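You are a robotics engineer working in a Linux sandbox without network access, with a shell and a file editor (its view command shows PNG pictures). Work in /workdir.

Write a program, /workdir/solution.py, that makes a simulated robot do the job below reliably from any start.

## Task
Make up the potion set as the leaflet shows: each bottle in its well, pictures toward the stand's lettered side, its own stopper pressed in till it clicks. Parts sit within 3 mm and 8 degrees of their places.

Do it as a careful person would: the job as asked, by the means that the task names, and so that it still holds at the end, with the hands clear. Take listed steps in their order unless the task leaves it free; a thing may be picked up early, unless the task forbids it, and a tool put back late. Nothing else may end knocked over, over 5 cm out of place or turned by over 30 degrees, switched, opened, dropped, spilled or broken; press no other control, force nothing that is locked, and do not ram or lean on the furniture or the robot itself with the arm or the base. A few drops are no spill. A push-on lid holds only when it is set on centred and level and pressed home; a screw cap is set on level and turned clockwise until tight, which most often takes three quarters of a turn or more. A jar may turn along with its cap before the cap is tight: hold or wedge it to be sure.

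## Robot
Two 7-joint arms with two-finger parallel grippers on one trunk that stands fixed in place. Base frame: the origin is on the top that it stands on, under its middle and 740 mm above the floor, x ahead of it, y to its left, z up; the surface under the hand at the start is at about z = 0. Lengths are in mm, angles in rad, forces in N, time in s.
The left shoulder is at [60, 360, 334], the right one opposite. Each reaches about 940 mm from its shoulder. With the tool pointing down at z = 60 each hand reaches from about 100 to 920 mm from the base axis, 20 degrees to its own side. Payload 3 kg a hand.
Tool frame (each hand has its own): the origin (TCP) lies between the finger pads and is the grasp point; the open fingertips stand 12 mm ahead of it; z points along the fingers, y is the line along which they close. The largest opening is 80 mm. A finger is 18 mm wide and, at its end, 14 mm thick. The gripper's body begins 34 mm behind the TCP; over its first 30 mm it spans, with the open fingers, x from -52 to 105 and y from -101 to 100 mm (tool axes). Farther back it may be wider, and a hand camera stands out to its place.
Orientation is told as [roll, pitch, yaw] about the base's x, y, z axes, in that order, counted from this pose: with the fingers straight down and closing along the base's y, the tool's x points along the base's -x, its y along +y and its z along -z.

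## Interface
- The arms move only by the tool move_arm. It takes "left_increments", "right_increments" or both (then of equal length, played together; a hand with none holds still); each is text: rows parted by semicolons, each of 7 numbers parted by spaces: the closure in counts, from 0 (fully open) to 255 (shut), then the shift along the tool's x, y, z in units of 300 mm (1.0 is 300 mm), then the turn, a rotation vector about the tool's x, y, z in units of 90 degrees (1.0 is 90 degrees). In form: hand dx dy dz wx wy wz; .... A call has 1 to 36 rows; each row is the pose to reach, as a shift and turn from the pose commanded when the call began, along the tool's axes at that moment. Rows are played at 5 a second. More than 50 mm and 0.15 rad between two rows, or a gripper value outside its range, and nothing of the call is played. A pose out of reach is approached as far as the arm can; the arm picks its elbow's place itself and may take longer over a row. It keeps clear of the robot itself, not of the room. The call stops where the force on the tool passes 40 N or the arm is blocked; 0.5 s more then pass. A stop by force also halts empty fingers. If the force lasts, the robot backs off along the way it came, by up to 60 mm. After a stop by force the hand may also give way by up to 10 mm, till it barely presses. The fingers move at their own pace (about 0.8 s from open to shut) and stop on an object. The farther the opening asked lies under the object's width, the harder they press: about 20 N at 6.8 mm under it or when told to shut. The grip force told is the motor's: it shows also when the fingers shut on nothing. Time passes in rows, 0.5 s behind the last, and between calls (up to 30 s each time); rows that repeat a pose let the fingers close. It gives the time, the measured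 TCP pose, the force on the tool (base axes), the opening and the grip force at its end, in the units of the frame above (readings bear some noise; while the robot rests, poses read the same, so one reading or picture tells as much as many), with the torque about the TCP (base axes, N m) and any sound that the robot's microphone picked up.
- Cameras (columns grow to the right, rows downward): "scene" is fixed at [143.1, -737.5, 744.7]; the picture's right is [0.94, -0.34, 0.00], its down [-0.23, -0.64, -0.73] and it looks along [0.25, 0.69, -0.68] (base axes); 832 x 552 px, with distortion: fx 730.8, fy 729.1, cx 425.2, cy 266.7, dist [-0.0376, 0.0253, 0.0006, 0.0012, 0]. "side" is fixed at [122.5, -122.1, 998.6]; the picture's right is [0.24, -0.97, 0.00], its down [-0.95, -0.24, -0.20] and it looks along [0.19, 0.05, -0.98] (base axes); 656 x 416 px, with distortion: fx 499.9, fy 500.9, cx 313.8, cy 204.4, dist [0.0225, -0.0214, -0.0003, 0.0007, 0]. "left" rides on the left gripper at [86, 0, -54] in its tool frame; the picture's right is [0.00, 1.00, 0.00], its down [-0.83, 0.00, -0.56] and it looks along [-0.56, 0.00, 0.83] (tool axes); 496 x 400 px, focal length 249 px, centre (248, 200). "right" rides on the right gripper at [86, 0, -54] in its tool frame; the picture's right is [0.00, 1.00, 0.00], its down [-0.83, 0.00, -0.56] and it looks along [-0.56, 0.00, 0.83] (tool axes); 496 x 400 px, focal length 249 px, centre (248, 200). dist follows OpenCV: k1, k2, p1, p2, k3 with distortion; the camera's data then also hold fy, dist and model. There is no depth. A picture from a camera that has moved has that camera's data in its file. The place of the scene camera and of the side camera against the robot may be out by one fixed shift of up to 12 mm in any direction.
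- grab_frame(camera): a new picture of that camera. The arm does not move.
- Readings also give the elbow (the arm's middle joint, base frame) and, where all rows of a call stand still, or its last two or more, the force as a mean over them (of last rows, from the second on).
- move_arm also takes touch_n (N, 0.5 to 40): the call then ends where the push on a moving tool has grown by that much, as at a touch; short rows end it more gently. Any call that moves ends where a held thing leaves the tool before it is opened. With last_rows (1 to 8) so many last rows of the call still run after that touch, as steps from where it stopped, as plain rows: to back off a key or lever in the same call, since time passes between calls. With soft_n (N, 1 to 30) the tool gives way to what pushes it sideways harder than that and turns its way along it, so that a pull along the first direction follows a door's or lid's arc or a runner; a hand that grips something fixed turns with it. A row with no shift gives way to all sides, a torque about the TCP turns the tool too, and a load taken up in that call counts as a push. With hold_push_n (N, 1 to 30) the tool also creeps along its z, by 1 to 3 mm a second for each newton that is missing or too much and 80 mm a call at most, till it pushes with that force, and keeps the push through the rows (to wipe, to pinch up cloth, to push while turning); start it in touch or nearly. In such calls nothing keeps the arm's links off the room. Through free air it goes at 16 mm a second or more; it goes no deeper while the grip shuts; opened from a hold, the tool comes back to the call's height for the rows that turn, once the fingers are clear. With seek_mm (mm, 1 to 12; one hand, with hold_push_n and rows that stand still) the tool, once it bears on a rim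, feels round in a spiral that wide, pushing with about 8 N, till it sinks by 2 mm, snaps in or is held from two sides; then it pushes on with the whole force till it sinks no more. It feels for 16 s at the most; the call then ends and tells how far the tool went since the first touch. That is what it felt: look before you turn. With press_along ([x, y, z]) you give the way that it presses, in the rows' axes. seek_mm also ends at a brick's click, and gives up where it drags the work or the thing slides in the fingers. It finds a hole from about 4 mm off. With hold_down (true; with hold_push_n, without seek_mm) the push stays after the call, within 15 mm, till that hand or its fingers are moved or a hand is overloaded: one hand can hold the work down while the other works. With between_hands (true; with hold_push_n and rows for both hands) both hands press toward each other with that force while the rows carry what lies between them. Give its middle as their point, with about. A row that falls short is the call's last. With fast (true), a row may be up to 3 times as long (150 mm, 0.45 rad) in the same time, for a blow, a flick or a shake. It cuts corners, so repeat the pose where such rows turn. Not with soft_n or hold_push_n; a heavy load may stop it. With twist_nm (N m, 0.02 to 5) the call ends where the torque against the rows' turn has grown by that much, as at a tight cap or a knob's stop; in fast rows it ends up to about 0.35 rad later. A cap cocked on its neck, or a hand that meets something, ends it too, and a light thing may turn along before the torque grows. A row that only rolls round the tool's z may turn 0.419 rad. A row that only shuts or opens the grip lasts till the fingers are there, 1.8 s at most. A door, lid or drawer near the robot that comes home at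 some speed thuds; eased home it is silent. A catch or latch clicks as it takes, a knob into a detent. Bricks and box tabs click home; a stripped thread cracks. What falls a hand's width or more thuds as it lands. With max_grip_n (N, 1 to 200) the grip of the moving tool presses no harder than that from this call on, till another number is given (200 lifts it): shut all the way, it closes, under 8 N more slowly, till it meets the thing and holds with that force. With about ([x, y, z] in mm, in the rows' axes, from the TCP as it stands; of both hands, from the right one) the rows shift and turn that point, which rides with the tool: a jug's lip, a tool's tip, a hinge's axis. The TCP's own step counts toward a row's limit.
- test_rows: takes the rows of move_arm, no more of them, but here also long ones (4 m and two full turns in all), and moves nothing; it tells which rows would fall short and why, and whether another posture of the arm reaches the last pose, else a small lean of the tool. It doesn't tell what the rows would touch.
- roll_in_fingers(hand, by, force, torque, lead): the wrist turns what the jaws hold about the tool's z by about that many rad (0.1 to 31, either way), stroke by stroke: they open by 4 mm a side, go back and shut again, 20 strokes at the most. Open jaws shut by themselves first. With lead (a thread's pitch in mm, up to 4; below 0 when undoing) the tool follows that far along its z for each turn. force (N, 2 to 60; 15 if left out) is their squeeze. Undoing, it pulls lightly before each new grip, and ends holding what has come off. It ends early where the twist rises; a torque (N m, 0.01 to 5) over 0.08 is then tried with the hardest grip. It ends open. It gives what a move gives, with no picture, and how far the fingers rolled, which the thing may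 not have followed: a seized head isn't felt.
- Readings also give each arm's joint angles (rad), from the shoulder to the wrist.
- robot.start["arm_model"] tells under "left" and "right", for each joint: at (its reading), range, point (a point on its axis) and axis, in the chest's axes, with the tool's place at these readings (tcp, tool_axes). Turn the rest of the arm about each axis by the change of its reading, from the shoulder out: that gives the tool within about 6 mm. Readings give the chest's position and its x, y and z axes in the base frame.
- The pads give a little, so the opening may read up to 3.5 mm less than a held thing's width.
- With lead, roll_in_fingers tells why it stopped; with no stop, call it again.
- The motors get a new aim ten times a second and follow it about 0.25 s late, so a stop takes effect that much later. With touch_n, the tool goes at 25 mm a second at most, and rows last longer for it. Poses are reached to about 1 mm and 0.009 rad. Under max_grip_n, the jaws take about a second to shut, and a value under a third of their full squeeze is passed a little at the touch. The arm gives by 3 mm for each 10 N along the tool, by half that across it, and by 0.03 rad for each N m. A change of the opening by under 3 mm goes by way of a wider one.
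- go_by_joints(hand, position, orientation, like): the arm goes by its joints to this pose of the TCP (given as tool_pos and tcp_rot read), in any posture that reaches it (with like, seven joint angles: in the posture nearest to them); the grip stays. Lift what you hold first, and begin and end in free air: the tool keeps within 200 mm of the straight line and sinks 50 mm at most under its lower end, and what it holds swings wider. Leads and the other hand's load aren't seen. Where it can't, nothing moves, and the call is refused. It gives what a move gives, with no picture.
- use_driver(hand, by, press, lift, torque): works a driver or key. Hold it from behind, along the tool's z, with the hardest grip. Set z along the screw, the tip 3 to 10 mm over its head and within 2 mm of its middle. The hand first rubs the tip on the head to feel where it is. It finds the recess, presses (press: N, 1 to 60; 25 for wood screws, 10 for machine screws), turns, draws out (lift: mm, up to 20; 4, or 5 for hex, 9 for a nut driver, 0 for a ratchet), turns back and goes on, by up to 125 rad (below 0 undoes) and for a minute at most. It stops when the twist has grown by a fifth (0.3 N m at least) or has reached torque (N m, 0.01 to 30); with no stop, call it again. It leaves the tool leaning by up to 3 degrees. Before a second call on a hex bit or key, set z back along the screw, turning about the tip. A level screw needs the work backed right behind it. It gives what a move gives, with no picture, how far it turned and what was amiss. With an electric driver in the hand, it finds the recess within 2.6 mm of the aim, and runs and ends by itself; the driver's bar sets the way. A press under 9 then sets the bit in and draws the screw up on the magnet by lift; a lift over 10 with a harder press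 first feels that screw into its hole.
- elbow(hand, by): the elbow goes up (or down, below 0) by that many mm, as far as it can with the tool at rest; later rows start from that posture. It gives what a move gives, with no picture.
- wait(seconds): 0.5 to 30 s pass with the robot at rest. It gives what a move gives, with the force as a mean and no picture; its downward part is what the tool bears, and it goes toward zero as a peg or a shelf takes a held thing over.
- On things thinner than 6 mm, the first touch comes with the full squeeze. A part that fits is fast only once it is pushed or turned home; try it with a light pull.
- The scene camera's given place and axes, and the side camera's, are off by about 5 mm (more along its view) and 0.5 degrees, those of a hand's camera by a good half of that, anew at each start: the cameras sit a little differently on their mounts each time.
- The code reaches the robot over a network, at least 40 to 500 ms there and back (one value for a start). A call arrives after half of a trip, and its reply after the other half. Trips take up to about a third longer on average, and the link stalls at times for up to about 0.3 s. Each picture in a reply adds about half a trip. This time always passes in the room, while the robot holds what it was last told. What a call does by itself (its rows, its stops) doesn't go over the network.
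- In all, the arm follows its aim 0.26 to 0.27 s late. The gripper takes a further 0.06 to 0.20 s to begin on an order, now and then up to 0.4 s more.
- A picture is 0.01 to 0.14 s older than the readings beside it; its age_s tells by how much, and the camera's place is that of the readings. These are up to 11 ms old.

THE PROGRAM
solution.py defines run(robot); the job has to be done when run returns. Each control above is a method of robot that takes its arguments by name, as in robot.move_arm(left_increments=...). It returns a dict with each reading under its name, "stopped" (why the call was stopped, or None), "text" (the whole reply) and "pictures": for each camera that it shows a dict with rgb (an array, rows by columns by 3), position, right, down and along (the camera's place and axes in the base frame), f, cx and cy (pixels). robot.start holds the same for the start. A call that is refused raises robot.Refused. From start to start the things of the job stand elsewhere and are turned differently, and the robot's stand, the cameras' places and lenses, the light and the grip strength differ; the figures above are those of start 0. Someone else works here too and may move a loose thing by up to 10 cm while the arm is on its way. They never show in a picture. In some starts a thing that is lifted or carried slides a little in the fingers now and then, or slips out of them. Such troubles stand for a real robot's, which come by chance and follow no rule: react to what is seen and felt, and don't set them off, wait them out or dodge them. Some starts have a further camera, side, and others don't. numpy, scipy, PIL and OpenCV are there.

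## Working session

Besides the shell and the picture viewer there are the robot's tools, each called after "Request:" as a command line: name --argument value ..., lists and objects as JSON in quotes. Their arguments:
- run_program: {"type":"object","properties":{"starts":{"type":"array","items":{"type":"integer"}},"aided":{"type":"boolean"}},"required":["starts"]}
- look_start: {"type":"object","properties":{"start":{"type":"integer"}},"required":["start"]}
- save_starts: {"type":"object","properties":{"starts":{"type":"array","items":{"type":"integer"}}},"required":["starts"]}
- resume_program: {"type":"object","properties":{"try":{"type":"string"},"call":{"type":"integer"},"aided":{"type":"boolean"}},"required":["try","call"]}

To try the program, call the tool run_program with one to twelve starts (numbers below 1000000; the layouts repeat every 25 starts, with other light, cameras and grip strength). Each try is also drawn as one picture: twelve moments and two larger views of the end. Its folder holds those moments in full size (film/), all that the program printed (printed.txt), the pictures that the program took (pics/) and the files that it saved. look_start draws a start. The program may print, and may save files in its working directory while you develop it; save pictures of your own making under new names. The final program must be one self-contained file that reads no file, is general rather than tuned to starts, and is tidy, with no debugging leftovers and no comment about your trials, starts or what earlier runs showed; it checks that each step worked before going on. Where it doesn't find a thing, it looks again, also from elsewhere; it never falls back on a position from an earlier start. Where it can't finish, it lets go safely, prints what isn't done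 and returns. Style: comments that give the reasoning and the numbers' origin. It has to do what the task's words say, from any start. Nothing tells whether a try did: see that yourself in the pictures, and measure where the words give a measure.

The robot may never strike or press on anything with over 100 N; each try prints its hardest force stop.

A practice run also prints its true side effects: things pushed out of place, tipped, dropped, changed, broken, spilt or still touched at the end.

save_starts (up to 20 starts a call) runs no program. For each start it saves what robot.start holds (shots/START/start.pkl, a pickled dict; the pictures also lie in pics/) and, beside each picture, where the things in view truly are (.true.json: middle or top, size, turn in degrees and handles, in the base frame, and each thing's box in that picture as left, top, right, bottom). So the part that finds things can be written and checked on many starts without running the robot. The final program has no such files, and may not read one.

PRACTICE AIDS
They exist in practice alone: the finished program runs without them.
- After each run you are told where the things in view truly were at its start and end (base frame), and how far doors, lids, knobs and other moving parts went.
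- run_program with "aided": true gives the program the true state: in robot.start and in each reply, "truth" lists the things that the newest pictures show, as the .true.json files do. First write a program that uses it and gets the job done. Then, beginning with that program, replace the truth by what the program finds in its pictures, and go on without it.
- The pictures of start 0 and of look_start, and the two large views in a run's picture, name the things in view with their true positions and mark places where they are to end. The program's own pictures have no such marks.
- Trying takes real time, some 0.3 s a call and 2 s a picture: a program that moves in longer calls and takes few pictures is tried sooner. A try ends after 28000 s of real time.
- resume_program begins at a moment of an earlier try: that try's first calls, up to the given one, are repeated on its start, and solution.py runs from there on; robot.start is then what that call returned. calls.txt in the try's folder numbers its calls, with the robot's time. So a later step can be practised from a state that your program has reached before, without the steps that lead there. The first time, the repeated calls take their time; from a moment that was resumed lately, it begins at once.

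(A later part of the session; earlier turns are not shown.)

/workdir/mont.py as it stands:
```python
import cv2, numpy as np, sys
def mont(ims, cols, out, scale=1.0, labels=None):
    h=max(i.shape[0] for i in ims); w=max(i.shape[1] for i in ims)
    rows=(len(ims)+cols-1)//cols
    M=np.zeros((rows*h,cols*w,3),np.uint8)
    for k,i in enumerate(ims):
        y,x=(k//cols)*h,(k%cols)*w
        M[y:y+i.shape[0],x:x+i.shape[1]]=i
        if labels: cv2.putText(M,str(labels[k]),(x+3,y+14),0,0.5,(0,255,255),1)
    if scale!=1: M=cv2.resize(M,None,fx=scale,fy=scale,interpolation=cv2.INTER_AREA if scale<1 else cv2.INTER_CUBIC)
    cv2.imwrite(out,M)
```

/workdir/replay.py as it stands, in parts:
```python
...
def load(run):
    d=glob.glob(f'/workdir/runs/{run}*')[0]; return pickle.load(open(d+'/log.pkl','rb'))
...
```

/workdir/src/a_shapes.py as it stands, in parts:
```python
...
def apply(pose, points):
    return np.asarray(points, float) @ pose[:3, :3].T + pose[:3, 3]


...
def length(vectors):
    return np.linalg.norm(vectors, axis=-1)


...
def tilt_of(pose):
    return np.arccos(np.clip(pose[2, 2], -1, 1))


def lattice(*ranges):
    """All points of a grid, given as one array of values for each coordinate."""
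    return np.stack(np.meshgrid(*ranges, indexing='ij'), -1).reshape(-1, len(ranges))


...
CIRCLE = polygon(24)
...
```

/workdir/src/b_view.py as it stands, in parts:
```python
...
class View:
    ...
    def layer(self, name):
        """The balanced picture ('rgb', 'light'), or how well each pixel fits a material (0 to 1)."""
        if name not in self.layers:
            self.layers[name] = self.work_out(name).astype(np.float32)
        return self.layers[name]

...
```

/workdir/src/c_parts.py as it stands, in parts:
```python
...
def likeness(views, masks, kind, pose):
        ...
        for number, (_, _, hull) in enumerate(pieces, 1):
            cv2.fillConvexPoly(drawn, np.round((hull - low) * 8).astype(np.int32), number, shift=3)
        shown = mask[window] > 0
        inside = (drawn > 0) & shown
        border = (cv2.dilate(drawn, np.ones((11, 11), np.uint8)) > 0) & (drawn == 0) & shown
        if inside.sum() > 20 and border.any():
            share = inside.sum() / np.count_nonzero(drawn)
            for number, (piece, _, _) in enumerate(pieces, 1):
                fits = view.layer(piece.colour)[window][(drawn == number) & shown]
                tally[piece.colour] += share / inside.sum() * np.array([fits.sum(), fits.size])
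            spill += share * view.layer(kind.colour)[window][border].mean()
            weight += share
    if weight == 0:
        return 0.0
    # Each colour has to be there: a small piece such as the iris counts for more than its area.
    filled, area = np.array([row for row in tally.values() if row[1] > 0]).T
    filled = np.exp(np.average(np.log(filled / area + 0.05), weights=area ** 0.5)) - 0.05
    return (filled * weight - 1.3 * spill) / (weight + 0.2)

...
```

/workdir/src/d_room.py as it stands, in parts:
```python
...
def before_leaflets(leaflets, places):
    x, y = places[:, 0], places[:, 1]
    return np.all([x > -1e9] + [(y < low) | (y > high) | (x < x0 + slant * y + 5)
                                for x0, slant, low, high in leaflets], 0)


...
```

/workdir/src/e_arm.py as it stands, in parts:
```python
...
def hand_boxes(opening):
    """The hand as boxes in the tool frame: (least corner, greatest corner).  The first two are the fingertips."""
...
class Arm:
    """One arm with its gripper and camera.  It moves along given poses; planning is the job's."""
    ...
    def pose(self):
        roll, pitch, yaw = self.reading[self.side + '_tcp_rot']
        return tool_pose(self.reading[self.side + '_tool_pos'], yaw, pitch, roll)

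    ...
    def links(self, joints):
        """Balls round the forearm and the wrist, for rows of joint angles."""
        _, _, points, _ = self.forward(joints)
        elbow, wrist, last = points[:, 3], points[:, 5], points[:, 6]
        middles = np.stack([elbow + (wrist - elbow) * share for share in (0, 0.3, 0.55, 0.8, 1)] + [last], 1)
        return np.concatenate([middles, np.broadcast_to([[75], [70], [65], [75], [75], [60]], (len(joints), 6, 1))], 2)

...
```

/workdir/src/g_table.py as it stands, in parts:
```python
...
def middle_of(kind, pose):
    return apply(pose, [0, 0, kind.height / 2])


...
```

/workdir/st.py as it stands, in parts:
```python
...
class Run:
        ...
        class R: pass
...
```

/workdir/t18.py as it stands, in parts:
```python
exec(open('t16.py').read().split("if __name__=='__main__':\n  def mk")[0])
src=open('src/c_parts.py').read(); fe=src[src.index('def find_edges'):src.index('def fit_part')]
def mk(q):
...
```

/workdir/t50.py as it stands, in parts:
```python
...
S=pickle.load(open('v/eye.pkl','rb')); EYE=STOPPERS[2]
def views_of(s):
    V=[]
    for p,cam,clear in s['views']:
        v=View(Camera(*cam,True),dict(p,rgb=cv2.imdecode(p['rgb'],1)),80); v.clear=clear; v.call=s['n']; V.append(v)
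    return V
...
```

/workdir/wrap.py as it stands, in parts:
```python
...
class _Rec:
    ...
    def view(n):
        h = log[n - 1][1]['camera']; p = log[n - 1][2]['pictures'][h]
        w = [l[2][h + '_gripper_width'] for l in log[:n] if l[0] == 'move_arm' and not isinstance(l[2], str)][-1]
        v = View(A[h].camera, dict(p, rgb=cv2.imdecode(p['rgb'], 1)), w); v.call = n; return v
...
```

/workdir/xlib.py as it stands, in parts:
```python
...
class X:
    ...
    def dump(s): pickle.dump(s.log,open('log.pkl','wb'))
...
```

```bash
cd /workdir && sed -n 250,500p src/h_job.py; cat wrap.py; cat st.py; cat ed.py
```

```text
        """
        for height in heights:
            view = self.arm.look()
            stop = self.arm.slide(raised(aim(view), height), 4, view.tool, touch_n=TOUCH)
            self.check(None)
            if stop:
                return True
        return False

    def take(self, kind, move):
        arm, table, grasp = self.arm, self.table, move.grasp

        def aim(view):
            self.follow(kind, view)
            return table.at[kind] @ grasp.tool

        self.failures.append((arm, table.at[kind] @ grasp.tool))  # until it has worked
        if self.come_down(aim, (HOVER - 8, 15, 0)):
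            raise Astray(f'the fingers met something on the way to the {kind.name}')
        view = arm.look()
        off = (inverse(aim(view)) @ view.tool)[:3, 3]
        arm.set_opening(0)
        # The pads give by about 1 mm.  A fallen part may also turn between them, which is no matter on a free spot.
        lenient = not move.final and tilt_of(table.at[kind]) > 0.5
        if arm.opening < 12 if lenient else abs(arm.opening - grasp.width + 1) > 3:
            arm.set_opening(move.opening)
            raise Astray(f'the fingers did not close on the {kind.name} as they should')
        # The pads centre the part and square it up; along them it stays where it was seen.
        self.load, self.held = kind, shift(-off[0], 0, -off[2]) @ inverse(grasp.tool)
        self.origin = replace(move, goal=table.at.pop(kind), final=False)
        table.sure.discard(kind)
        self.check(arm.rise(LIFT + (WELL_DEPTH if self.origin.goal[2, 3] > 2 else 0), 7))
        if self.in_hand(arm.look()) > LIFT / 2:
            raise Astray(f'the {kind.name} slid in the fingers')

    def in_hand(self, view):
        """Measure the held part again.  Gives how far it has moved in the fingers.

        A part slides down under its weight, a little or all the way to its top, and hardly swings.  One
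        picture tells distance poorly, so the measure is taken only where the foot has moved across the line of sight.
        """
        up = view.tool[2, :3]
        ahead = unit(np.cross([0, 1, 0], up))
        about, before, fits = frame(np.c_[ahead, np.cross(up, ahead), up]), self.held[:3, 3], []
        for drop in (0, 7, 14, 21, 28):
            held, support = fit_part([view], self.load, shift(*-drop * up) @ self.held, (0.6, 0.3, 4, 0.02, 0.035, 0.04),
                                     about, (6, 3, 1.5, 1), self.table.bodies(), held=True)
            fits.append((support - 0.08 * (drop > 0), held))
        support, held = max(fits, key=score_of)
        if support > 0.35 and length(np.cross(held[:3, 3] - before, unit(before - HAND_CAMERA[:3, 3]))) > 1.3:
            self.held = held
        return length(self.held[:3, 3] - before)

    # ---- placing

    def measure_home(self, kind, view):
        """Measure the stand again, or the bottle that a stopper is for."""
        table = self.table
        carried = bodies_of(kind, view.tool @ self.held)
        if kind.is_bottle:
            if table.follow_stand([view], carried) is False:
                raise Setback('the stand is not where it was')
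        else:
            under = PARTNER[kind]
            # A bottle has 0.8 mm of play in its well, and each press shifts the light stand a little.
            pose, support = fit_part([view], SUNK[under], table.at[under], (1, 1, 1e-3, 1e-6, 1e-6, 1e-6), None,
                                     (4, 2, 1, 1), table.bodies(under) + carried)
            if support < 0.2:
                raise Setback(f'the {under.name} is not where it was')
            table.at[under] = pose
        return table.home(kind)

    def press(self):
        """Press a stopper that is in its neck until it clicks.  From 20 N on it would slide between the pads."""
        arm = self.arm
        for _ in range(8):
            if arm.clicked or arm.push > 15:
                break
            arm.rise(-2, 1)
        if arm.push > 3:
            arm.rise(arm.push / ARM_STIFFNESS, 2)
        return arm.clicked

    def press_home(self, opening):
        """Press; fingertips that may have come down on the bottle's lip take hold again 4 mm higher."""
        arm = self.arm
        if not self.press() and apply(inverse(self.held), [(-9, 0, 12), (9, 0, 12)])[:, 2].min() < PLUG_LENGTH + 3:
            part = arm.pose @ self.held
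            arm.set_opening(opening)
            arm.rise(4, 2)
            arm.set_opening(0)
            self.held = inverse(arm.pose) @ part
            self.check(None)
            self.press()
        return arm.clicked

    def insert(self, kind, move):
        """Lower the held part into its well or neck.  Gives its pose there."""
        arm, table = self.arm, self.table
        turn, goal = inverse(table.home(kind)) @ move.goal, move.goal
        depth = depth_of(kind)

        def aim(view):
            nonlocal goal
            self.in_hand(view)
            goal = self.measure_home(kind, view) @ turn
            return goal @ inverse(self.held)

        def short():
            return (arm.pose @ self.held)[2, 3] - goal[2, 3]

        def sink():
            """Gives whether the part went home."""
            arm.rise(-short() - 5, 1.5, touch_n=TOUCH)
            self.check(None)
            if short() < -3.5 and not arm.clicked:
                raise Setback(f'the {kind.name} met nothing where it should sit')
            inside = short() < 0.55 * depth
            return inside if kind.is_bottle else arm.clicked or (inside and self.press_home(move.opening))

        arm.clicked = False
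        for _ in range(3):
            self.come_down(aim, depth + np.array([9, 5, 2.5]))
            if sink():
                return goal
            # It bears on the rim, so the robot feels round for the hole.
            arm.play([arm.pose] * 2, hold_push_n=10, seek_mm=3, press_along=(-arm.pose[2, :3]).tolist())
            if sink():
                return goal
            self.check(arm.rise(depth + 12 - short(), 5))
        self.failures.append((arm, goal @ move.grasp.tool))
        raise Setback(f'the {kind.name} does not go in')

    def set_down(self, kind, move):
        """Lower the held part onto the table."""
        arm = self.arm

        def aim(view):
            self.in_hand(view)
            return move.goal @ inverse(self.held)

        self.come_down(aim, [6])
        arm.rise(move.goal[2, 3] - (arm.pose @ self.held)[2, 3] - 5, 1.5, touch_n=TOUCH)
        self.check(None)
        return move.goal

    def place(self, kind, move):
        arm, table = self.arm, self.table
        if not self.travel(raised(move.goal @ inverse(self.held), move.entry(kind))):
            raise Setback(f'there is no way to carry the {kind.name}')
        table.at[kind] = self.insert(kind, move) if move.final else self.set_down(kind, move)
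        table.shown[kind] = []
        if move.final:
            table.seated.add(kind)
        arm.set_opening(move.opening)
        self.load = None
        self.check(arm.rise(HOVER, 10))
        if move.final and kind.is_bottle:
            self.inspect(kind)

    def inspect(self, kind):
        """Check that a bottle is down in its well with its picture to the front; if not, it counts as loose again."""
        table, view = self.table, self.arm.look()
        if not table.sits(kind, view):
            table.seated.discard(kind)
            raise Astray(f'the {kind.name} is not down in its well')
        table.follow(kind, view)
        # The stand's front may face an arm's base; the picture's place is then known from before the move only.
        with suppress(Astray):
            self.find_label(kind, 1, expected=True)
        # 8 degrees are allowed, and the picture's direction is measured to about 2.
        if length(turn_between(table.at[kind], table.stand)) > rad(5.5):
            table.seated.discard(kind)

    # ---- the whole job

    def bring(self, kind, aside=False):
        """One move of a part: to its place if it is ready for that, else to a free spot."""
        table = self.table
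        if kind not in table.sure:
            self.find(kind)
        # Where a fallen bottle's picture is shows best once it stands in the open.
        ready = not aside and (not kind.is_bottle or (tilt_of(table.at[kind]) < 0.1 and self.find_label(kind, 5)))
        move = self.approach(kind, ready)
        self.take(kind, move)
        self.place(kind, move)
        self.failures.clear()
        if kind not in table.seated:
            self.find(kind)

    def back_off(self):
        """After a setback: put back what the hand holds, and rise clear of everything."""
        with suppress(Setback):
            if self.load:
                self.place(self.load, self.origin)
        arm = self.arm
        with suppress(Setback):
            if self.load:
                arm.rise(-arm.pose[2, 3], 4, touch_n=TOUCH)
                arm.set_opening(self.origin.opening)
                self.load = None
            arm.rise(max(0, 130 - arm.pose[2, 3]), 15)

    def seat(self, kind):
        """Get one part into its place, with whatever has to be done first."""
        table, stuck = self.table, False
        for _ in range(MOVES_A_PART):
            other = None
            try:
                if self.lost or kind not in table.at:
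                    self.survey()
                self.lost = False
                if kind in table.seated or not (kind.is_bottle or PARTNER[kind] in table.seated):
                    return
                if kind not in table.at:
                    raise Setback(f'the {kind.name} is not to be seen')
                other, stuck = self.in_the_way(kind, stuck), False
                if other:
                    self.put_aside.add(other)
                self.bring(other or kind, aside=bool(other))
            except Setback as setback:
                print(f'Setback: {setback}.')
                table.sure.discard(other or kind)
                self.lost, stuck = not isinstance(setback, Astray), isinstance(setback, Stuck)
                self.back_off()

    def work(self):
        """All parts in the leaflet's order; one that failed gets a second turn when the table is emptier."""
        for kind in 2 * KINDS:
            self.seat(kind)

    def finish(self):
        self.work()
        with suppress(Setback):
            self.park()
        undone = [kind.name for kind in KINDS if kind not in self.table.seated]
        print('Not in place: ' + ', '.join(undone) + '.' if undone else 'The potion set is made up.')


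def run(robot):
    job = Job(robot)
    for arm in job.arms:  # both hands begin over the table; they first rise above everything on it
        arm.rise(max(0, 370 - arm.pose[2, 3]), 35)
    job.travel(job.arm.park)
    job.use(job.other(job.arm))
    job.finish()


# ===== development wrapper (not part of the final program) =====
import pickle, time, traceback, sys
np.set_printoptions(precision=2, suppress=True, linewidth=220)
_LOG, _TRACE = [], []
def _t(*a): _TRACE.append('[%d] ' % len(_LOG) + ' '.join(str(x) for x in a))
def _p(P): return '%s yaw %.1f tilt %.1f' % (P[:3, 3], np.degrees(heading(P[:, 0])), np.degrees(tilt_of(P))) if P is not None else None
class _Rec:
    def __init__(s, r): s.r, s.start, s.Refused = r, r.start, r.Refused
    def __getattr__(s, name):
        def call(**kw):
            try: rep = getattr(s.r, name)(**kw)
            except s.Refused as e:
                _LOG.append((name, kw, str(e))); _t('REFUSED', name, e); raise
            keep = dict(rep)
            keep['pictures'] = {c: dict(p, rgb=cv2.imencode('.png', np.asarray(p['rgb']))[1]) for c, p in rep.get('pictures', {}).items()}
            _LOG.append((name, kw, keep))
            if name == 'move_arm':
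                h = [k for k in kw if 'incr' in k][0].split('_')[0]
                extra = [l for l in rep['text'].split('\n') if not l.startswith(('left_', 'right_', 'chest', 't:')) and 'joints allow' not in l]
                _t('  move', h, kw[h + '_increments'].count(';') + 1, {k: v for k, v in kw.items() if 'incr' not in k}, 't', rep['t'], rep[h + '_tool_pos'], rep[h + '_tcp_rot'], 'F', rep[h + '_wrist_force'], 'w', rep[h + '_gripper_width'], rep[h + '_grip_force'], 'elb', round(rep[h + '_elbow'][2]), 'j3', rep[h + '_joint angles'][2], extra or '')
            elif name == 'go_by_joints': _t('  joints', np.array(kw['like']), rep[kw['hand'] + '_joint angles'], 't', rep['t'], rep['stopped'])
            elif name == 'test_rows' and 'fall short' in rep['text']: _t('  test', rep['text'][:300].replace('\n', ' '))
            return rep
        return call
def _spy(owner, name, show):
    old = owner[name] if isinstance(owner, dict) else getattr(owner, name)
    def new(*a, **k):
        r = old(*a, **k); m = show(r, *a, **k)
        if m: _t(name, m)
        return r
    owner.__setitem__(name, new) if isinstance(owner, dict) else setattr(owner, name, new)
def _enter(owner, name):
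    old = getattr(owner, name)
    def new(s, *a, **k):
        _t('>>', name, *[getattr(x, 'name', getattr(x, 'side', '')) for x in a]); return old(s, *a, **k)
    setattr(owner, name, new)
_G = globals()
_spy(_G, 'fit_stand', lambda r, v, *a, **k: '%d views %s agree %d of %d' % (len(v), _p(r[0]), r[1], r[2]) if sys._getframe(2).f_code.co_name not in ('find_stand', '<listcomp>') else None)
_spy(_G, 'search_part', lambda r, v, kind, *a, **k: '%s %s score %.2f' % (kind.name, _p(r[0]), r[1]))
_spy(_G, 'search_propped', lambda r, v, kind, *a, **k: '%s %s score %.2f' % (kind.name, _p(r[0]), r[1]))
_spy(_G, 'search_well', lambda r, v, kind, *a, **k: '%s %s score %.2f' % (kind.name, _p(r[0]), r[1]) if r[1] > 0.1 else None)
_spy(_G, 'fit_part', lambda r, v, kind, *a, **k: '%s %s%s support %.2f' % (kind.name, 'HELD ' if k.get('held') else '', _p(r[0]), r[1]) if len(v) < 2 and not k.get('held') else None)
_spy(_G, 'likeness', lambda r, v, *a: '%.2f' % r if sys._getframe(2).f_code.co_name not in ('search_part', '<genexpr>', '<listcomp>', 'best_of', 'climb') else None)
_spy(_G, 'label_evidence', lambda r, v, kind, *a: '%s best %.0f ev %.2f seen %.2f %s' % (kind.name, np.degrees(r[0][r[1].argmax()]), r[1].max(), r[2][r[1].argmax()], (r[1], r[2]) if kind.flats else ''))
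_spy(Job, 'approach', lambda r, s, kind, *a: '%s %s cost %.1f final %s width %s height %s lean %.0f goal %s' % (kind.name, r.arm.side, r.cost, r.final, r.grasp.width, r.grasp.height, np.degrees(np.arcsin(r.grasp.tool[2, 0])), _p(r.goal)))
def _true(job, view):
    for t in _LOG[-1][2].get('truth') or []:
        n = t['name'].split()
        if n[0] == job.load.name.split()[0] and n[-1] == job.load.name.split()[-1]:
            mid = apply(view.tool @ job.held, [0, 0, job.load.height / 2])
            return 'TRUE-belief mid(base) %s %s' % (np.array(t['centre']) - mid, {k: v for k, v in t.items() if k in ('yaw', 'tilt')})
    return ''
_spy(Job, 'in_hand', lambda r, s, view, *a: 'belief %s %s moved %.1f' % (_p(s.held), _true(s, view), r))
_spy(Job, 'inspect', lambda r, s, kind: '%s %s off %.1f' % (kind.name, _p(s.table.at[kind]), np.degrees(length(turn_between(s.table.at[kind], s.table.stand)))))
_spy(Arm, 'slide', lambda r, s, goal, *a, **k: 'to %s miss %s' % (goal[:3, 3], (s.pose[:3, 3] - goal[:3, 3])))
_spy(Arm, 'look', lambda r, s: '%s tool %s cam-reading %s' % (s.side, r.tool[:3, 3], r.tool[:3, 3] - s.pose[:3, 3]))
for _n in ('survey', 'calibrate', 'find_label', 'take', 'place', 'find', 'back_off', 'inspect', 'set_down', 'press', 'insert'):
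    if hasattr(Job, _n): _enter(Job, _n)
_oinit = Setback.__init__
def _sinit(s, *a): _oinit(s, *a); _t('SETBACK', *a)
Setback.__init__ = _sinit
_STATES = {}
_olook = Arm.look
def _look(s):
    v = _olook(s); v.call = len(_LOG); return v
Arm.look = _look
_obring = Job.bring
def _bring(job, kind, *a, **kw):
    tb = job.table
    _STATES[len(_LOG)] = dict(stand=tb.stand, at={k.name: p for k, p in tb.at.items()}, sure=[k.name for k in tb.sure], seated=[k.name for k in tb.seated], leaflets=tb.leaflets, clutter=tb.clutter,
        cams={a.side: (a.camera.mount, a.camera.grey, a.camera.calibrated) for a in job.arms}, arm=job.arm.side, shown={k.name: [v.call for v in vs] for k, vs in tb.shown.items()})
    _t('== bring', kind.name, kw)
    return _obring(job, kind, *a, **kw)
Job.bring = _bring
def _resume(robot):
    import glob
    name, call = open('/workdir/resume.txt').read().split(); call = int(call)
    d = glob.glob('/workdir/runs/%s*' % name)[0]
    start, log = pickle.load(open(d + '/log.pkl', 'rb')); st = pickle.load(open(d + '/states.pkl', 'rb'))[call]
    _LOG.extend(log[:call]); now = robot.start; robot.start = dict(start, **now)
    job = Job(robot); tb = job.table; K = {k.name: k for k in KINDS}; A = {a.side: a for a in job.arms}
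    for h, (m, g, c) in st['cams'].items():
        A[h].camera.mount, A[h].camera.grey, A[h].camera.calibrated = m, g, c; A[h].order = min(80, A[h].opening + 0.4)
    def view(n):
        h = log[n - 1][1]['camera']; p = log[n - 1][2]['pictures'][h]
        w = [l[2][h + '_gripper_width'] for l in log[:n] if l[0] == 'move_arm' and not isinstance(l[2], str)][-1]
        v = View(A[h].camera, dict(p, rgb=cv2.imdecode(p['rgb'], 1)), w); v.call = n; return v
    V = {n: view(n) for n in set(sum(st['shown'].values(), []))}
    tb.stand, tb.leaflets, tb.clutter = st['stand'], st['leaflets'], st['clutter']
    tb.at = {K[n]: p for n, p in st['at'].items()}; tb.sure = {K[n] for n in st['sure']}; tb.seated = {K[n] for n in st['seated']}
    tb.shown = {K[n]: [V[c] for c in cs] for n, cs in st['shown'].items()}; job.arm = A[st['arm']]
    job.lost = False
    job.finish()
_run = run
def run(robot):
    t0 = time.time()
    rec = _Rec(robot)
    try: (_resume if robot.start['t'] > 1 else _run)(rec)
    except Exception: print(traceback.format_exc()[-300:]); _t(traceback.format_exc())
    start = dict(rec.start, pictures={}); pickle.dump(_STATES, open('states.pkl', 'wb'))
    pickle.dump((start, _LOG), open('log.pkl', 'wb')); open('trace.txt', 'w').write('\n'.join(_TRACE) + '\n')
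    print('calls', len(_LOG), 'real %.0f s' % (time.time() - t0))
"""state(run, call) -> table (saved state at or before that call), view(n)"""
exec(open('/workdir/replay.py').read())
class Run:
    def __init__(s,name):
        s.dir=glob.glob(f'/workdir/runs/{name}*')[0]; s.start,s.log=pickle.load(open(s.dir+'/log.pkl','rb')); s.states=pickle.load(open(s.dir+'/states.pkl','rb'))
        st=s.states[max(s.states)]; s.cams={h:Camera(*c) for h,c in st['cams'].items()}
    def view(s,n):
        h=s.log[n-1][1]['camera']; p=s.log[n-1][2]['pictures'][h]
        w=([l[2][h+'_gripper_width'] for l in s.log[:n] if l[0]=='move_arm' and not isinstance(l[2],str)] or [80])[-1]
        v=View(s.cams[h],dict(p,rgb=cv2.imdecode(p['rgb'],1)),w); v.call=n; return v
    def frames(s,a=1,b=None): return [n for n in range(a,min(b or 9999,len(s.log))+1) if s.log[n-1][0]=='grab_frame']
    def truth(s,n,kind,exact=False):
        for l in s.log[(n-1 if exact else 0):n][::-1]:
            for t in (l[2].get('truth') or [] if not isinstance(l[2],str) else []):
                if (kind_of(t['name']) is kind) if kind!='stand' else 'stand' in t['name']: return t
    def job(s,n):
        c=max(k for k in s.states if k<=n); st=s.states[c]
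        class R: pass
        r=R(); r.start=dict(s.start); r.Refused=KeyError
        job=Job(r); tb=job.table; K={k.name:k for k in KINDS}
        for a in job.arms:
            a.camera=s.cams[a.side]; a.reading=[l[2] for l in s.log[:c] if l[0] in('move_arm','go_by_joints') and not isinstance(l[2],str)][-1]
        tb.stand,tb.leaflets,tb.clutter=st['stand'],st['leaflets'],st['clutter']
        tb.at={K[k]:p for k,p in st['at'].items()}; tb.sure={K[k] for k in st['sure']}; tb.seated={K[k] for k in st['seated']}
        job.arm=[a for a in job.arms if a.side==st['arm']][0]; job.call=c
        return job
def crop(v,point,half_mm=35,size=200,layer=None):
    c=v.project(np.array([point]))[0]; half=half_mm*v.focal/v.depth(np.array(point)); k=size/2/half
    M=np.array([[k,0,size/2-k*c[0]],[0,k,size/2-k*c[1]]])
    src=v.raw[:,:,::-1].copy() if layer is None else np.uint8(np.dstack([v.layer(layer)*255]*3))
    im=cv2.warpAffine(src,M,(size,size),flags=cv2.INTER_CUBIC); cv2.putText(im,str(v.call),(2,12),0,.45,(0,255,255),1); return im
def sheet(ims,cols,name='v/a.png'):
    ims=list(ims); ims+=[ims[0]*0]*(-len(ims)%cols); cv2.imwrite('/workdir/'+name,np.vstack([np.hstack(ims[i:i+cols]) for i in range(0,len(ims),cols)]))
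def sub(p,a,b):
    s=open(p).read(); assert a in s,(p,a); open(p,'w').write(s.replace(a,b))
def between(p,a,b,new):
    s=open(p).read(); i=s.index(a); j=s.index(b,i) if b else len(s); open(p,'w').write(s[:i]+new+s[j:])
A,B,C,D,E,F,G,H,W=['/workdir/src/'+n+'.py' for n in 'a_shapes b_view c_parts d_room e_arm f_plan g_table h_job'.split()]+['/workdir/wrap.py']
```

```bash
cd /workdir && cat t50.py; echo ------; cat replay.py; echo -----; cat t41.py; echo ----; cat t42.py; echo ----; cat t46.py; ls runs | tail -30; ls shots | head -50
```

```text
exec(open('/workdir/st.py').read())
S=pickle.load(open('v/eye.pkl','rb')); EYE=STOPPERS[2]
def views_of(s):
    V=[]
    for p,cam,clear in s['views']:
        v=View(Camera(*cam,True),dict(p,rgb=cv2.imdecode(p['rgb'],1)),80); v.clear=clear; v.call=s['n']; V.append(v)
    return V
if __name__=='__main__':
    ims=[]; seen=set()
    for s in S:
        if s['truth'].get('tilt',0)>10 and (s['run'][4:],s['mode'],tuple(np.round(np.array(s['truth']['centre'])/20))) not in seen:
            seen.add((s['run'][4:],s['mode'],tuple(np.round(np.array(s['truth']['centre'])/20))))
            P=np.array(s['truth']['centre']); V=[v for v in views_of(s) if sample(v.clear,v.project(P[None]))[0]>.5 and v.depth(P)>30]
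            print(s['run'],s['n'],s['mode'],P,len(V)); V=sorted(V,key=lambda v:v.depth(P))[:4]
            row=[crop(v,P,36,120) for v in V]; row+=[np.zeros((120,120,3),np.uint8)]*(4-len(row)); ims+=row
    sheet(ims,12)
------
"""Re-run the job offline on a recorded try: python3 replay.py RUN [stop_at_call]; leaves `job`, `LOG`."""
import sys
exec(open('/workdir/dev.py').read())
def unpack(rep):
    rep=dict(rep); rep['pictures']={c:dict(p,rgb=cv2.imdecode(p['rgb'],1)) for c,p in rep['pictures'].items()}; return rep
def load(run):
    d=glob.glob(f'/workdir/runs/{run}*')[0]; return pickle.load(open(d+'/log.pkl','rb'))
class Stop(BaseException): pass
class Fake:
    class Refused(Exception): pass
    def __init__(s,run,stop=None): s.start,s.log=load(run); s.n=0; s.stop=stop or len(s.log)
    def __getattr__(s,name):
        def call(**kw):
            if s.n>=s.stop: raise Stop
            n,k,rep=s.log[s.n]
            if n!=name: print('diverged at',s.n,n,name); raise Stop
            s.n+=1
            if isinstance(rep,str): raise s.Refused(rep)
            return unpack(rep)
        return call
def replay(name,stop=None):
    global job
    old=Job.__init__
    def init(s,r):
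        global job; job=s; old(s,r)
    Job.__init__=init
    f=Fake(name,stop)
    try: run(f)
    except Stop: pass
    Job.__init__=old
    return f
def view_at(f,n,cams=None):
    "picture of call number n (as in the trace)"
    name,kw,rep=f.log[n-1]; h=kw['camera']; rep=unpack(rep)
    cam=cams[h] if cams else [a for a in job.arms if a.side==h][0].camera
    w=[l[2][h+'_gripper_width'] for l in f.log[:n] if l[0]=='move_arm' and not isinstance(l[2],str)][-1]
    return View(cam,rep['pictures'][h],w)
def truth_at(f,n,name):
    for l in f.log[:n][::-1]:
        for t in (l[2].get('truth') or [] if not isinstance(l[2],str) else []):
            if name in t['name']: return t
-----
exec(open('/workdir/st.py').read())
import re,sys
D=[]
for d in sorted(glob.glob('runs/017*')+glob.glob('runs/02*')):
    if not os.path.exists(d+'/states.pkl') or '019' in d: continue
    r=Run(d[5:])
    if not r.states: continue
    kind=None;k=0
    for line in open(d+'/trace.txt'):
        m=re.match(r'\[(\d+)\] >> (insert|set_down) (\S+ \S+)',line)
        if m: kind=kind_of(m[3]); k=0; mode=m[2]
        m=re.match(r'\[(\d+)\] in_hand belief \[(.*?)\] yaw (\S+) tilt (\S+)',line)
        if m:
            n=int(m[1]); k+=1
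            if k>3: continue
            t=r.truth(n,kind,exact=True)
            if not t or t.get('tilt',9)>4: continue
            v=r.view(n); P=shift(*t['centre'])@spin('z',rad(t['yaw']))@shift(0,0,-kind.height/2)
            job=r.job(n); tb=job.table; tb.at.pop(kind,None)
            D.append(dict(run=d[5:],n=n,kind=kind.name,true=inverse(v.tool)@P,tilt=t['tilt'],hiders=tb.bodies(),k=k,mode=mode,
               cam=(v.camera.mount,v.camera.grey),pic=r.log[n-1][2]['pictures'],w=([l[2][r.log[n-1][1]['camera']+'_gripper_width'] for l in r.log[:n] if l[0]=='move_arm'])[-1],belief=np.array(m[2].split(),float)))
pickle.dump(D,open('v/inhand.pkl','wb')); print(len(D))
for x in D[::12]: print(x['run'],x['n'],x['kind'],x['true'][:3,3],x['belief'],x['tilt'], np.degrees(heading(x['true'][:,0])))
----
exec(open('/workdir/st.py').read())
D=pickle.load(open('v/inhand.pkl','rb')); K={k.name:k for k in KINDS}
def mk(x):
    h=list(x['pic'])[0]; p=x['pic'][h]; return View(Camera(*x['cam'],True),dict(p,rgb=cv2.imdecode(p['rgb'],1)),x['w'])
def one(view,kind,start,hiders,slack=(4, 0.3, 4, 0.05, 0.15, 0.05),reaches=(7,4,2,1)):
    s=-start[:3,3]@start[:3,2]
    about=frame(origin=apply(start,[0,0,s]))
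    return fit_part([view],kind,start,slack,about,reaches,hiders,held=True)
if __name__=='__main__':
    out=[]; t0=time.time()
    for x in D:
        if x['k']>2: continue
        v=mk(x); kind=K[x['kind']]; T=x['true'].copy(); T[1,3]=0
        rec=dict(x,pic=None,hiders=None,fits={})
        for d in (-27,-18,-9,-4,0,4,9,18,27):
            start=inverse(v.tool)@raised(v.tool@T,d)
            P,s=one(v,kind,start,x['hiders'])
            L=likeness([v],[v.free(in_front(v,x['hiders'],(v.tool@P)[:3,3]))],kind,v.tool@P)
            rec['fits'][d]=((v.tool@P)[:3,3]-(v.tool@T)[:3,3],np.degrees(tilt_of(v.tool@P)),s,L)
        out.append(rec)
    pickle.dump(out,open('v/inhand_fits.pkl','wb')); print(time.time()-t0,len(out))
----
src=open('t42.py').read().split("if __name__")[0]; exec(src)
import sys
def old(view,kind,held,hiders):
    P,s=one(view,kind,held,())
    across=np.cross(P[:3,3]-held[:3,3],unit(held[:3,3]-HAND_CAMERA[:3,3]))
    return P if s>0.4 and length(across)>1.3 else held
def new(view,kind,held,hiders,slack,pen,thr=1.3):
    up=view.tool[2,:3]; y=unit(np.cross(up,np.cross([0,1,0],up))); about=frame(np.c_[np.cross(y,up),y,up])
    fits=[]
    for drop in (0,7,14,21,28):
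        P,s=fit_part([view],kind,shift(*-drop*up)@held,slack,about,(6,3,1.5,1),hiders,held=True)
        fits.append((s-pen*(drop>0),P))
    s,P=max(fits,key=score_of)
    across=np.cross(P[:3,3]-held[:3,3],unit(held[:3,3]-HAND_CAMERA[:3,3]))
    return P if s>0.35 and length(across)>thr else held
M={'old':old,'a':lambda *a:new(*a,(0.8,.3,4,.03,.05,.04),.08),'b':lambda *a:new(*a,(0.5,.3,4,.02,.025,.04),.08)}
M={k:M[k] for k in sys.argv[1].split(',')} if len(sys.argv)>1 else M
rng=np.random.default_rng(0); R={}
for i,x in enumerate(D):
    if x['k']>1 or x['tilt']>1 or (x['run'],x['n'])==('020_start18',545): continue
    v=mk(x); kind=K[x['kind']]; T=x['true'].copy(); T[1,3]=0
    for d,sw in ((0,0),(3,0),(5,0),(11,0),(25,0),(3,4),(3,-4)):
        if d>15 and not kind.is_bottle: continue
        if sw and kind.is_bottle and i%2: continue
        start=shift(rng.normal()*.5,0,0)@spin('y',rad(sw))@inverse(v.tool)@raised(v.tool@T,d)
        for m,f in M.items():
            P=f(v,kind,start,x['hiders']); e=(v.tool@P-v.tool@T)[:3,3]
            R.setdefault((kind.is_bottle,d,sw,m),[]).append((np.hypot(*e[:2]),abs(e[2]),np.degrees(tilt_of(v.tool@P))))
for k in sorted(R):
    a=np.array(R[k]); print(k,len(a),'lat',np.percentile(a[:,0],[50,90,100]),'z',np.percentile(a[:,1],[50,90,100]),'tilt',np.percentile(a[:,2],[50,90,100]))
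015_start2
015_start3
016_start1
016_start2
016_start3
017_start16
017_start18
017_start21
017_start23
017_start9
018_start23
019_start23
020_start16
020_start18
020_start23
021_start23
022_start18
022_start23
023_start10
023_start4
023_start5
023_start6
023_start7
023_start8
024_start111
024_start112
024_start113
024_start114
024_start115
024_start117
0
1
10
11
12
13
14
15
16
17
18
19
2
20
21
22
23
24
3
4
5
6
7
8
9
```

```bash
cd /workdir && cp -r src src_bak25 && cat dev.py | head -30; cat > t52.py <<'E'
src=open('t50.py').read().split("if __name__")[0]; exec(src)
import collections
print(len(S), collections.Counter((s['mode'], s['truth'].get('tilt',0)>10) for s in S)); print({k:type(v) for k,v in S[0].items()}); print(S[0]['truth'], len(S[0]['known']))
E
python3 t52.py
```

```text
import glob,pickle,time,os
for _f in sorted(glob.glob('/workdir/src/[a-z]_*.py')): exec(compile(open(_f).read(),_f,'exec'))
from mont import mont
np.set_printoptions(precision=2,suppress=True,linewidth=200)
def kind_of(n):
    for k in KINDS:
        if k.name.split()[0]==n.split()[0] and k.name.split()[-1]==n.split()[-1]: return k
def load8(run):
    L=pickle.load(open(f'{run}/log.pkl','rb')); C={'left':Camera(),'right':Camera()}
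    V=[(l[0],l[1],View(C[l[1]],l[2],l[3][l[1]+'_gripper_width'])) for l in L if l[1] in C]
    for h in C:
        vs=[v for t,c,v in V if c==h and t=='survey']
        if vs: balance(C[h],vs)
    T={}
    for l in L:
        for t in l[4] or []: T[t['name'] if t['name']!='leaflet' else 'leaflet%d'%(t['centre'][1]>100)]=t
    return C,V,T
def yaw_of(P): return np.degrees(heading(P[:,0]))
def calibrated8(run):
    f=f'v/cal_{os.path.basename(run)}.pkl'
    C,V,T=load8(run)
    if not os.path.exists(f):
        t=T['potion stand']; S=shift(*t['centre'][:2],0)@spin('z',rad(t['yaw']))
        for h in C:
            vs=[v for g,c,v in V if c==h and np.linalg.norm(v.pose[:3,3]-S[:3,3])<450]
            if vs: S=fit_stand(vs,S,(7,4,2,1.5),calibrate=C[h])[0]
        pickle.dump((S,{h:C[h].mount for h in C}),open(f,'wb'))
    S,M=pickle.load(open(f,'rb'))
    for h in C: C[h].mount=M[h]; C[h].calibrated=True
    return C,V,T,S
86 Counter({('survey', False): 34, ('find', True): 29, ('survey', True): 18, ('find', False): 5})
{'run': <class 'str'>, 'n': <class 'int'>, 'mode': <class 'str'>, 'views': <class 'list'>, 'truth': <class 'dict'>, 'known': <class 'list'>, 'near': <class 'NoneType'>, 'leaflets': <class 'list'>}
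{'name': 'eyeball stopper', 'centre': [366.0, -28.0, 20.0], 'size': [23.0, 23.0, 39.0], 'yaw': -177.0, 'tilt': 0, 'foot_top_z': [0.0, 39.0]} 23
```

```bash
cd /workdir && cat > t53.py <<'E'
src=open('t50.py').read().split("if __name__")[0]; exec(src)
import sys, inspect
from multiprocessing import Pool
C_SRC=open('src/c_parts.py').read()
def variant(*subs):
    g=dict(globals()); s=C_SRC
    for a,b in subs:
        assert a in s,a; s=s.replace(a,b)
    exec(s,g); return g
FILL="fits = view.layer(piece.colour)[window]"; SPILL="view.layer(kind.colour)[window][border].mean()"
def fill(e): return (FILL,"fits = (%s if piece.colour=='white' else view.layer(piece.colour))[window]"%e)
def spill(e): return (SPILL,"(%s)[window][border].mean()"%e)
V_={'A':[], 'B':[fill("view.layer('pale')"),spill("view.layer('cork')")],
    'C':[fill("(0.6*view.layer('pale')+0.4*view.layer('white'))"),spill("view.layer('cork')+view.layer('green')")]}
G={k:variant(*v) for k,v in V_.items()}
def inside(leaf): return lambda p: before_leaflets(leaf,p)&(p[:,1]>-430)
def work(i):
    s=S[i]; V=views_of(s); c=np.array(s['truth']['centre']); out={}
    ball=c+np.vstack([np.c_[CIRCLE*24,np.full(24,z)] for z in (-c[2],24)])
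    for k,g in G.items():
        r=[]
        for known in (s['known'],list(s['known'])+[ball]):
            P,sc=g['search_part'](V,EYE,known,s['near'],inside(s['leaflets']))
            if s['near'] is not None:
                P2,sc2=g['search_propped'](V,EYE,known,s['near'])
                if sc2>1.15*sc: P,sc=P2,sc2
            r.append((sc,None if P is None else middle_of(EYE,P),None if P is None else np.degrees(tilt_of(P))))
        out[k]=r
    return i,out
if __name__=='__main__':
    with Pool(2) as p: R=dict(p.map(work,range(0,len(S),int(sys.argv[1]))))
    pickle.dump(R,open('v/eye_res.pkl','wb'))
    for i,out in R.items():
        s=S[i]; c=np.array(s['truth']['centre'])
        print(i,s['run'],s['n'],s['mode'][0],s['truth'].get('tilt',0),' | '.join('%s %.2f e%3.0f f%.2f'%(k,r[0][0],min(999,length(r[0][1]-c)) if r[0][1] is not None else -1,r[1][0]) for k,r in out.items()))
E
export OMP_NUM_THREADS=1 OPENBLAS_NUM_THREADS=1; time python3 t53.py 1
```

```text
Still running in the background as job /tmp/bash_jobs.1000/8d85051be02b (pid 7881).
```

```bash
cd /workdir && python3 - <<'E'
import json,glob,collections,numpy as np
R=collections.defaultdict(list)
for f in glob.glob('shots/*/**/*.true.json',recursive=True):
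    d=json.load(open(f)); d=d if isinstance(d,list) else d.get('things',d)
    for t in d:
        c=t.get('centre') or t.get('top') or t.get('middle')
        if c: R[t['name']].append(c)
for k,v in R.items():
    v=np.array(v); print(k,len(v),v.min(0),v.max(0))
E
ls -d /workdir/*/ | head -30
```

```text
potion stand 100 [ 236. -344.   10.] [436.   6.  10.]
round potion bottle 100 [  92. -179.   35.] [531. 194.  35.]
square potion bottle 100 [ 111. -152.   35.] [495. 189.  35.]
six-sided potion bottle 100 [  86. -294.   35.] [477. 225.  35.]
oval potion bottle 100 [ 104. -405.   35.] [485. 193.  35.]
toadstool stopper 100 [  88. -324.   20.] [484. 136.  20.]
pumpkin stopper 100 [ 106. -330.   21.] [470. 188.  21.]
crystal stopper 100 [  17. -317.   10.] [382. 103.  25.]
eyeball stopper 100 [  41. -353.   10.] [520. 160.  20.]
leaflet 180 [ 545. -309.  133.] [674. 433. 133.]
ghost shade 88 [296. 153.  48.] [396. 303.  48.]
night light base 32 [311. 283.  15.] [361. 433.  15.]
witch hat 32 [231. 168.  23.] [281. 318.  23.]
/workdir/pics/
/workdir/runs/
/workdir/shots/
/workdir/src/
/workdir/src_bak17/
/workdir/src_bak21/
/workdir/src_bak24/
/workdir/src_bak25/
/workdir/start0/
/workdir/states/
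/workdir/v/
```

```bash
cd /workdir && ls runs/024_start117 runs/024_start117/film | head -40; cat runs/024_start117/printed.txt | tail -20; cat /tmp/bash_jobs.1000/8d85051be02b/stdout | head -100
```

```text
runs/024_start117:
calls.txt
film
film.png
log.pkl
pics
printed.txt
solution.py
states.pkl
trace.txt

runs/024_start117/film:
00_0s.png
01_52s.png
02_134s.png
03_231s.png
04_376s.png
05_604s.png
06_941s.png
07_1167s.png
08_1437s.png
09_1792s.png
10_2208s.png
11_2616s.png
Setback: the square bottle slipped from the fingers.
Setback: the eyeball stopper is not where it was.
Setback: the eyeball stopper is not to be seen.
Setback: the eyeball stopper is not where it was.
Setback: the right arm stopped: stopped in row 27 (right hand): the force on the tool passed its limit at 45 N (the readings are from after the stop); the commanded pose is now the measured one.
Setback: the eyeball stopper is not to be seen.
Setback: the right arm stopped: stopped in row 23 (right hand): the force on the tool passed its limit at 40 N (the readings are from after the stop); the commanded pose is now the measured one.
Setback: the eyeball stopper is not where it was.
Setback: there is no place to look from.
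Setback: the eyeball stopper is not to be seen.
Setback: the right arm stopped: stopped in row 27 (right hand): the arm was blocked; the commanded pose is now the measured one.
Setback: the left arm stopped: stopped in row 1 (left hand): the arm was blocked (arm near the robot's body); the commanded pose is now the measured one.
Setback: the eyeball stopper is not to be seen.
The potion set is made up.
calls 1431 real 2157 s
```

View /workdir/runs/024_start117/film.png

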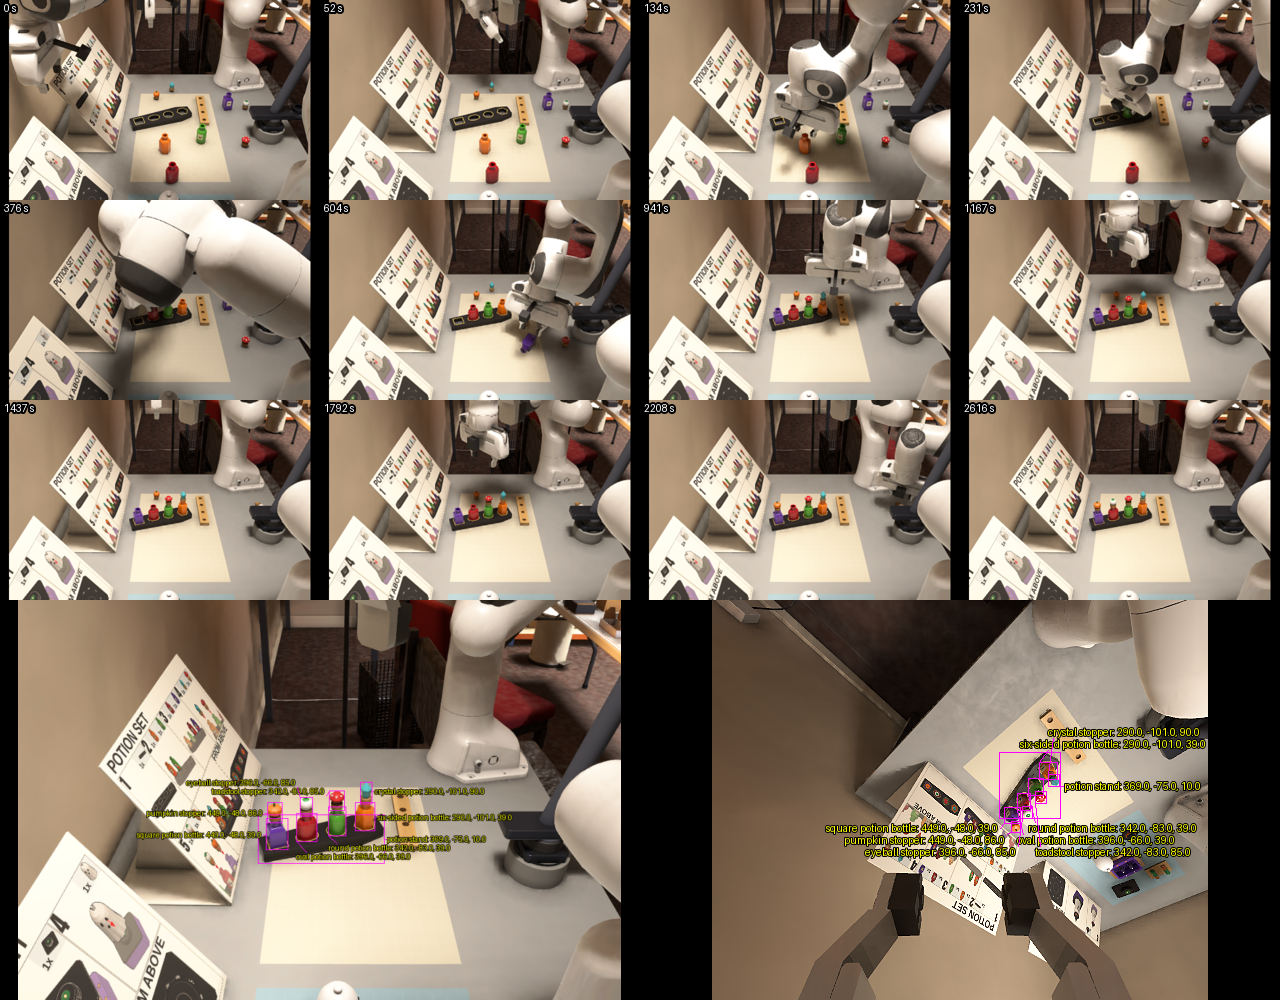

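```bash
cd /workdir && cat > t54.py <<'E'
exec(open('/workdir/st.py').read())
for d in sorted(glob.glob('runs/02[0-4]*')):
    if not os.path.exists(d+'/states.pkl') or '019' in d: continue
    start,log=pickle.load(open(d+'/log.pkl','rb'))
    class R: pass
    r=R(); r.start=start
    if 'arm_model' not in start: continue
    A={h:Arm(r,h) for h in ('left','right')}
    lo=np.full(3,1e9); hi=-lo; llo=lo.copy(); lhi=hi.copy()
    for n,l in enumerate(log):
        if l[0]=='move_arm' and not isinstance(l[2],str):
            h=[k for k in l[1] if 'incr' in k][0].split('_')[0]; a=A[h]; a.reading=l[2]
            if a.pose[2,3]>500: continue
            B=hand_boxes(80); P=apply(a.pose,np.vstack([lattice(*b.T) for b in B]))
            L=a.links(np.array([l[2][h+'_joint angles']]))[0]
            lo=np.minimum(lo,P.min(0)); hi=np.maximum(hi,P.max(0)); llo=np.minimum(llo,(L[:,:3]-L[:,3:]).min(0)); lhi=np.maximum(lhi,(L[:,:3]+L[:,3:]).max(0))
            if l[2]['stopped'] and 'touch' not in l[2]['stopped'] and ('limit' in l[2]['stopped'] or 'blocked' in l[2]['stopped']): print('   stop',n,P.min(0),(L[:,:3]-L[:,3:]).min(0),a.pose[:3,3])
    print(d[5:],'hand',lo[:2].round(),hi[:2].round(),'links',llo[:2].round(),lhi[:2].round())
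E
python3 t54.py
```

```text
020_start16 hand [ -52. -445.] [617. 377.] links [-153. -472.] [624. 610.]
020_start18 hand [ -70. -533.] [719. 378.] links [-240. -547.] [728. 626.]
020_start23 hand [  59. -433.] [645. 437.] links [-159. -442.] [653. 474.]
022_start18 hand [ -45. -533.] [719. 378.] links [-153. -550.] [728. 622.]
022_start23 hand [-187. -431.] [645. 397.] links [-157. -686.] [653. 475.]
023_start10 hand [ -55. -469.] [746. 377.] links [-159. -498.] [754. 621.]
023_start4 hand [  70. -431.] [625. 377.] links [-153. -479.] [594. 480.]
023_start5 hand [ -11. -456.] [741. 377.] links [-184. -483.] [749. 572.]
023_start6 hand [ -32. -643.] [606. 376.] links [-152. -602.] [614. 536.]
023_start7 hand [ -42. -470.] [589. 377.] links [-157. -532.] [598. 562.]
023_start8 hand [  87. -488.] [650. 378.] links [-153. -483.] [657. 496.]
   stop 1134 [ 126.76 -986.08  259.51] [  22.99 -943.13  312.27] [ 229.9 -880.7  272.4]
   stop 1138 [ 127.88 -983.06  258.31] [  22.67 -939.83  312.11] [ 230.8 -877.1  271.5]
   stop 1142 [ 128.99 -980.27  257.29] [  22.36 -937.76  310.65] [ 231.7 -874.1  270.6]
   stop 1146 [ 137.38 -971.99  253.78] [  23.31 -929.13  306.76] [ 240.  -864.9  267.6]
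   stop 1150 [ 140.4  -968.48  253.12] [  22.86 -925.65  306.74] [ 243.1 -861.1  267.1]
   stop 1154 [ 145.59 -962.45  251.68] [  22.8  -919.2   305.56] [ 248.5 -854.7  265.9]
   stop 1158 [ 150.95 -956.11  249.68] [  23.25 -913.37  304.  ] [ 253.4 -847.5  264.3]
   stop 1162 [ 156.07 -950.04  248.18] [  23.39 -907.21  302.67] [ 258.3 -841.   263. ]
   stop 1166 [ 158.53 -948.17  247.68] [  23.59 -905.23  302.5 ] [ 260.8 -839.   262.6]
   stop 1170 [ 164.95 -943.61  245.54] [  24.66 -900.84  299.82] [ 267.3 -833.9  260.7]
024_start111 hand [-793. -986.] [625. 379.] links [-757. -943.] [612. 642.]
024_start112 hand [  62. -455.] [632. 377.] links [-151. -653.] [640. 534.]
024_start113 hand [  68. -544.] [616. 379.] links [-154. -547.] [623. 570.]
024_start114 hand [  75. -526.] [727. 376.] links [-154. -485.] [735. 476.]
024_start115 hand [  50. -482.] [631. 377.] links [-159. -464.] [639. 604.]
   stop 667 [ -18.65 -718.89  117.09] [-102.59 -675.54  153.86] [  34.1 -611.4  138.6]
   stop 816 [  61.78 -964.07  145.6 ] [ 104.96 -901.97  178.56] [ 161.2 -767.6  160.8]
   stop 1095 [  158.81 -1023.     138.71] [ 182.23 -961.03  157.58] [ 211.7 -846.   156.6]
   stop 1244 [152.74  25.89 100.33] [ 83.85  37.38 148.75] [261.8  62.7 114.9]
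024_start117 hand [ -436. -1023.] [688. 379.] links [-413. -961.] [696. 571.]
```

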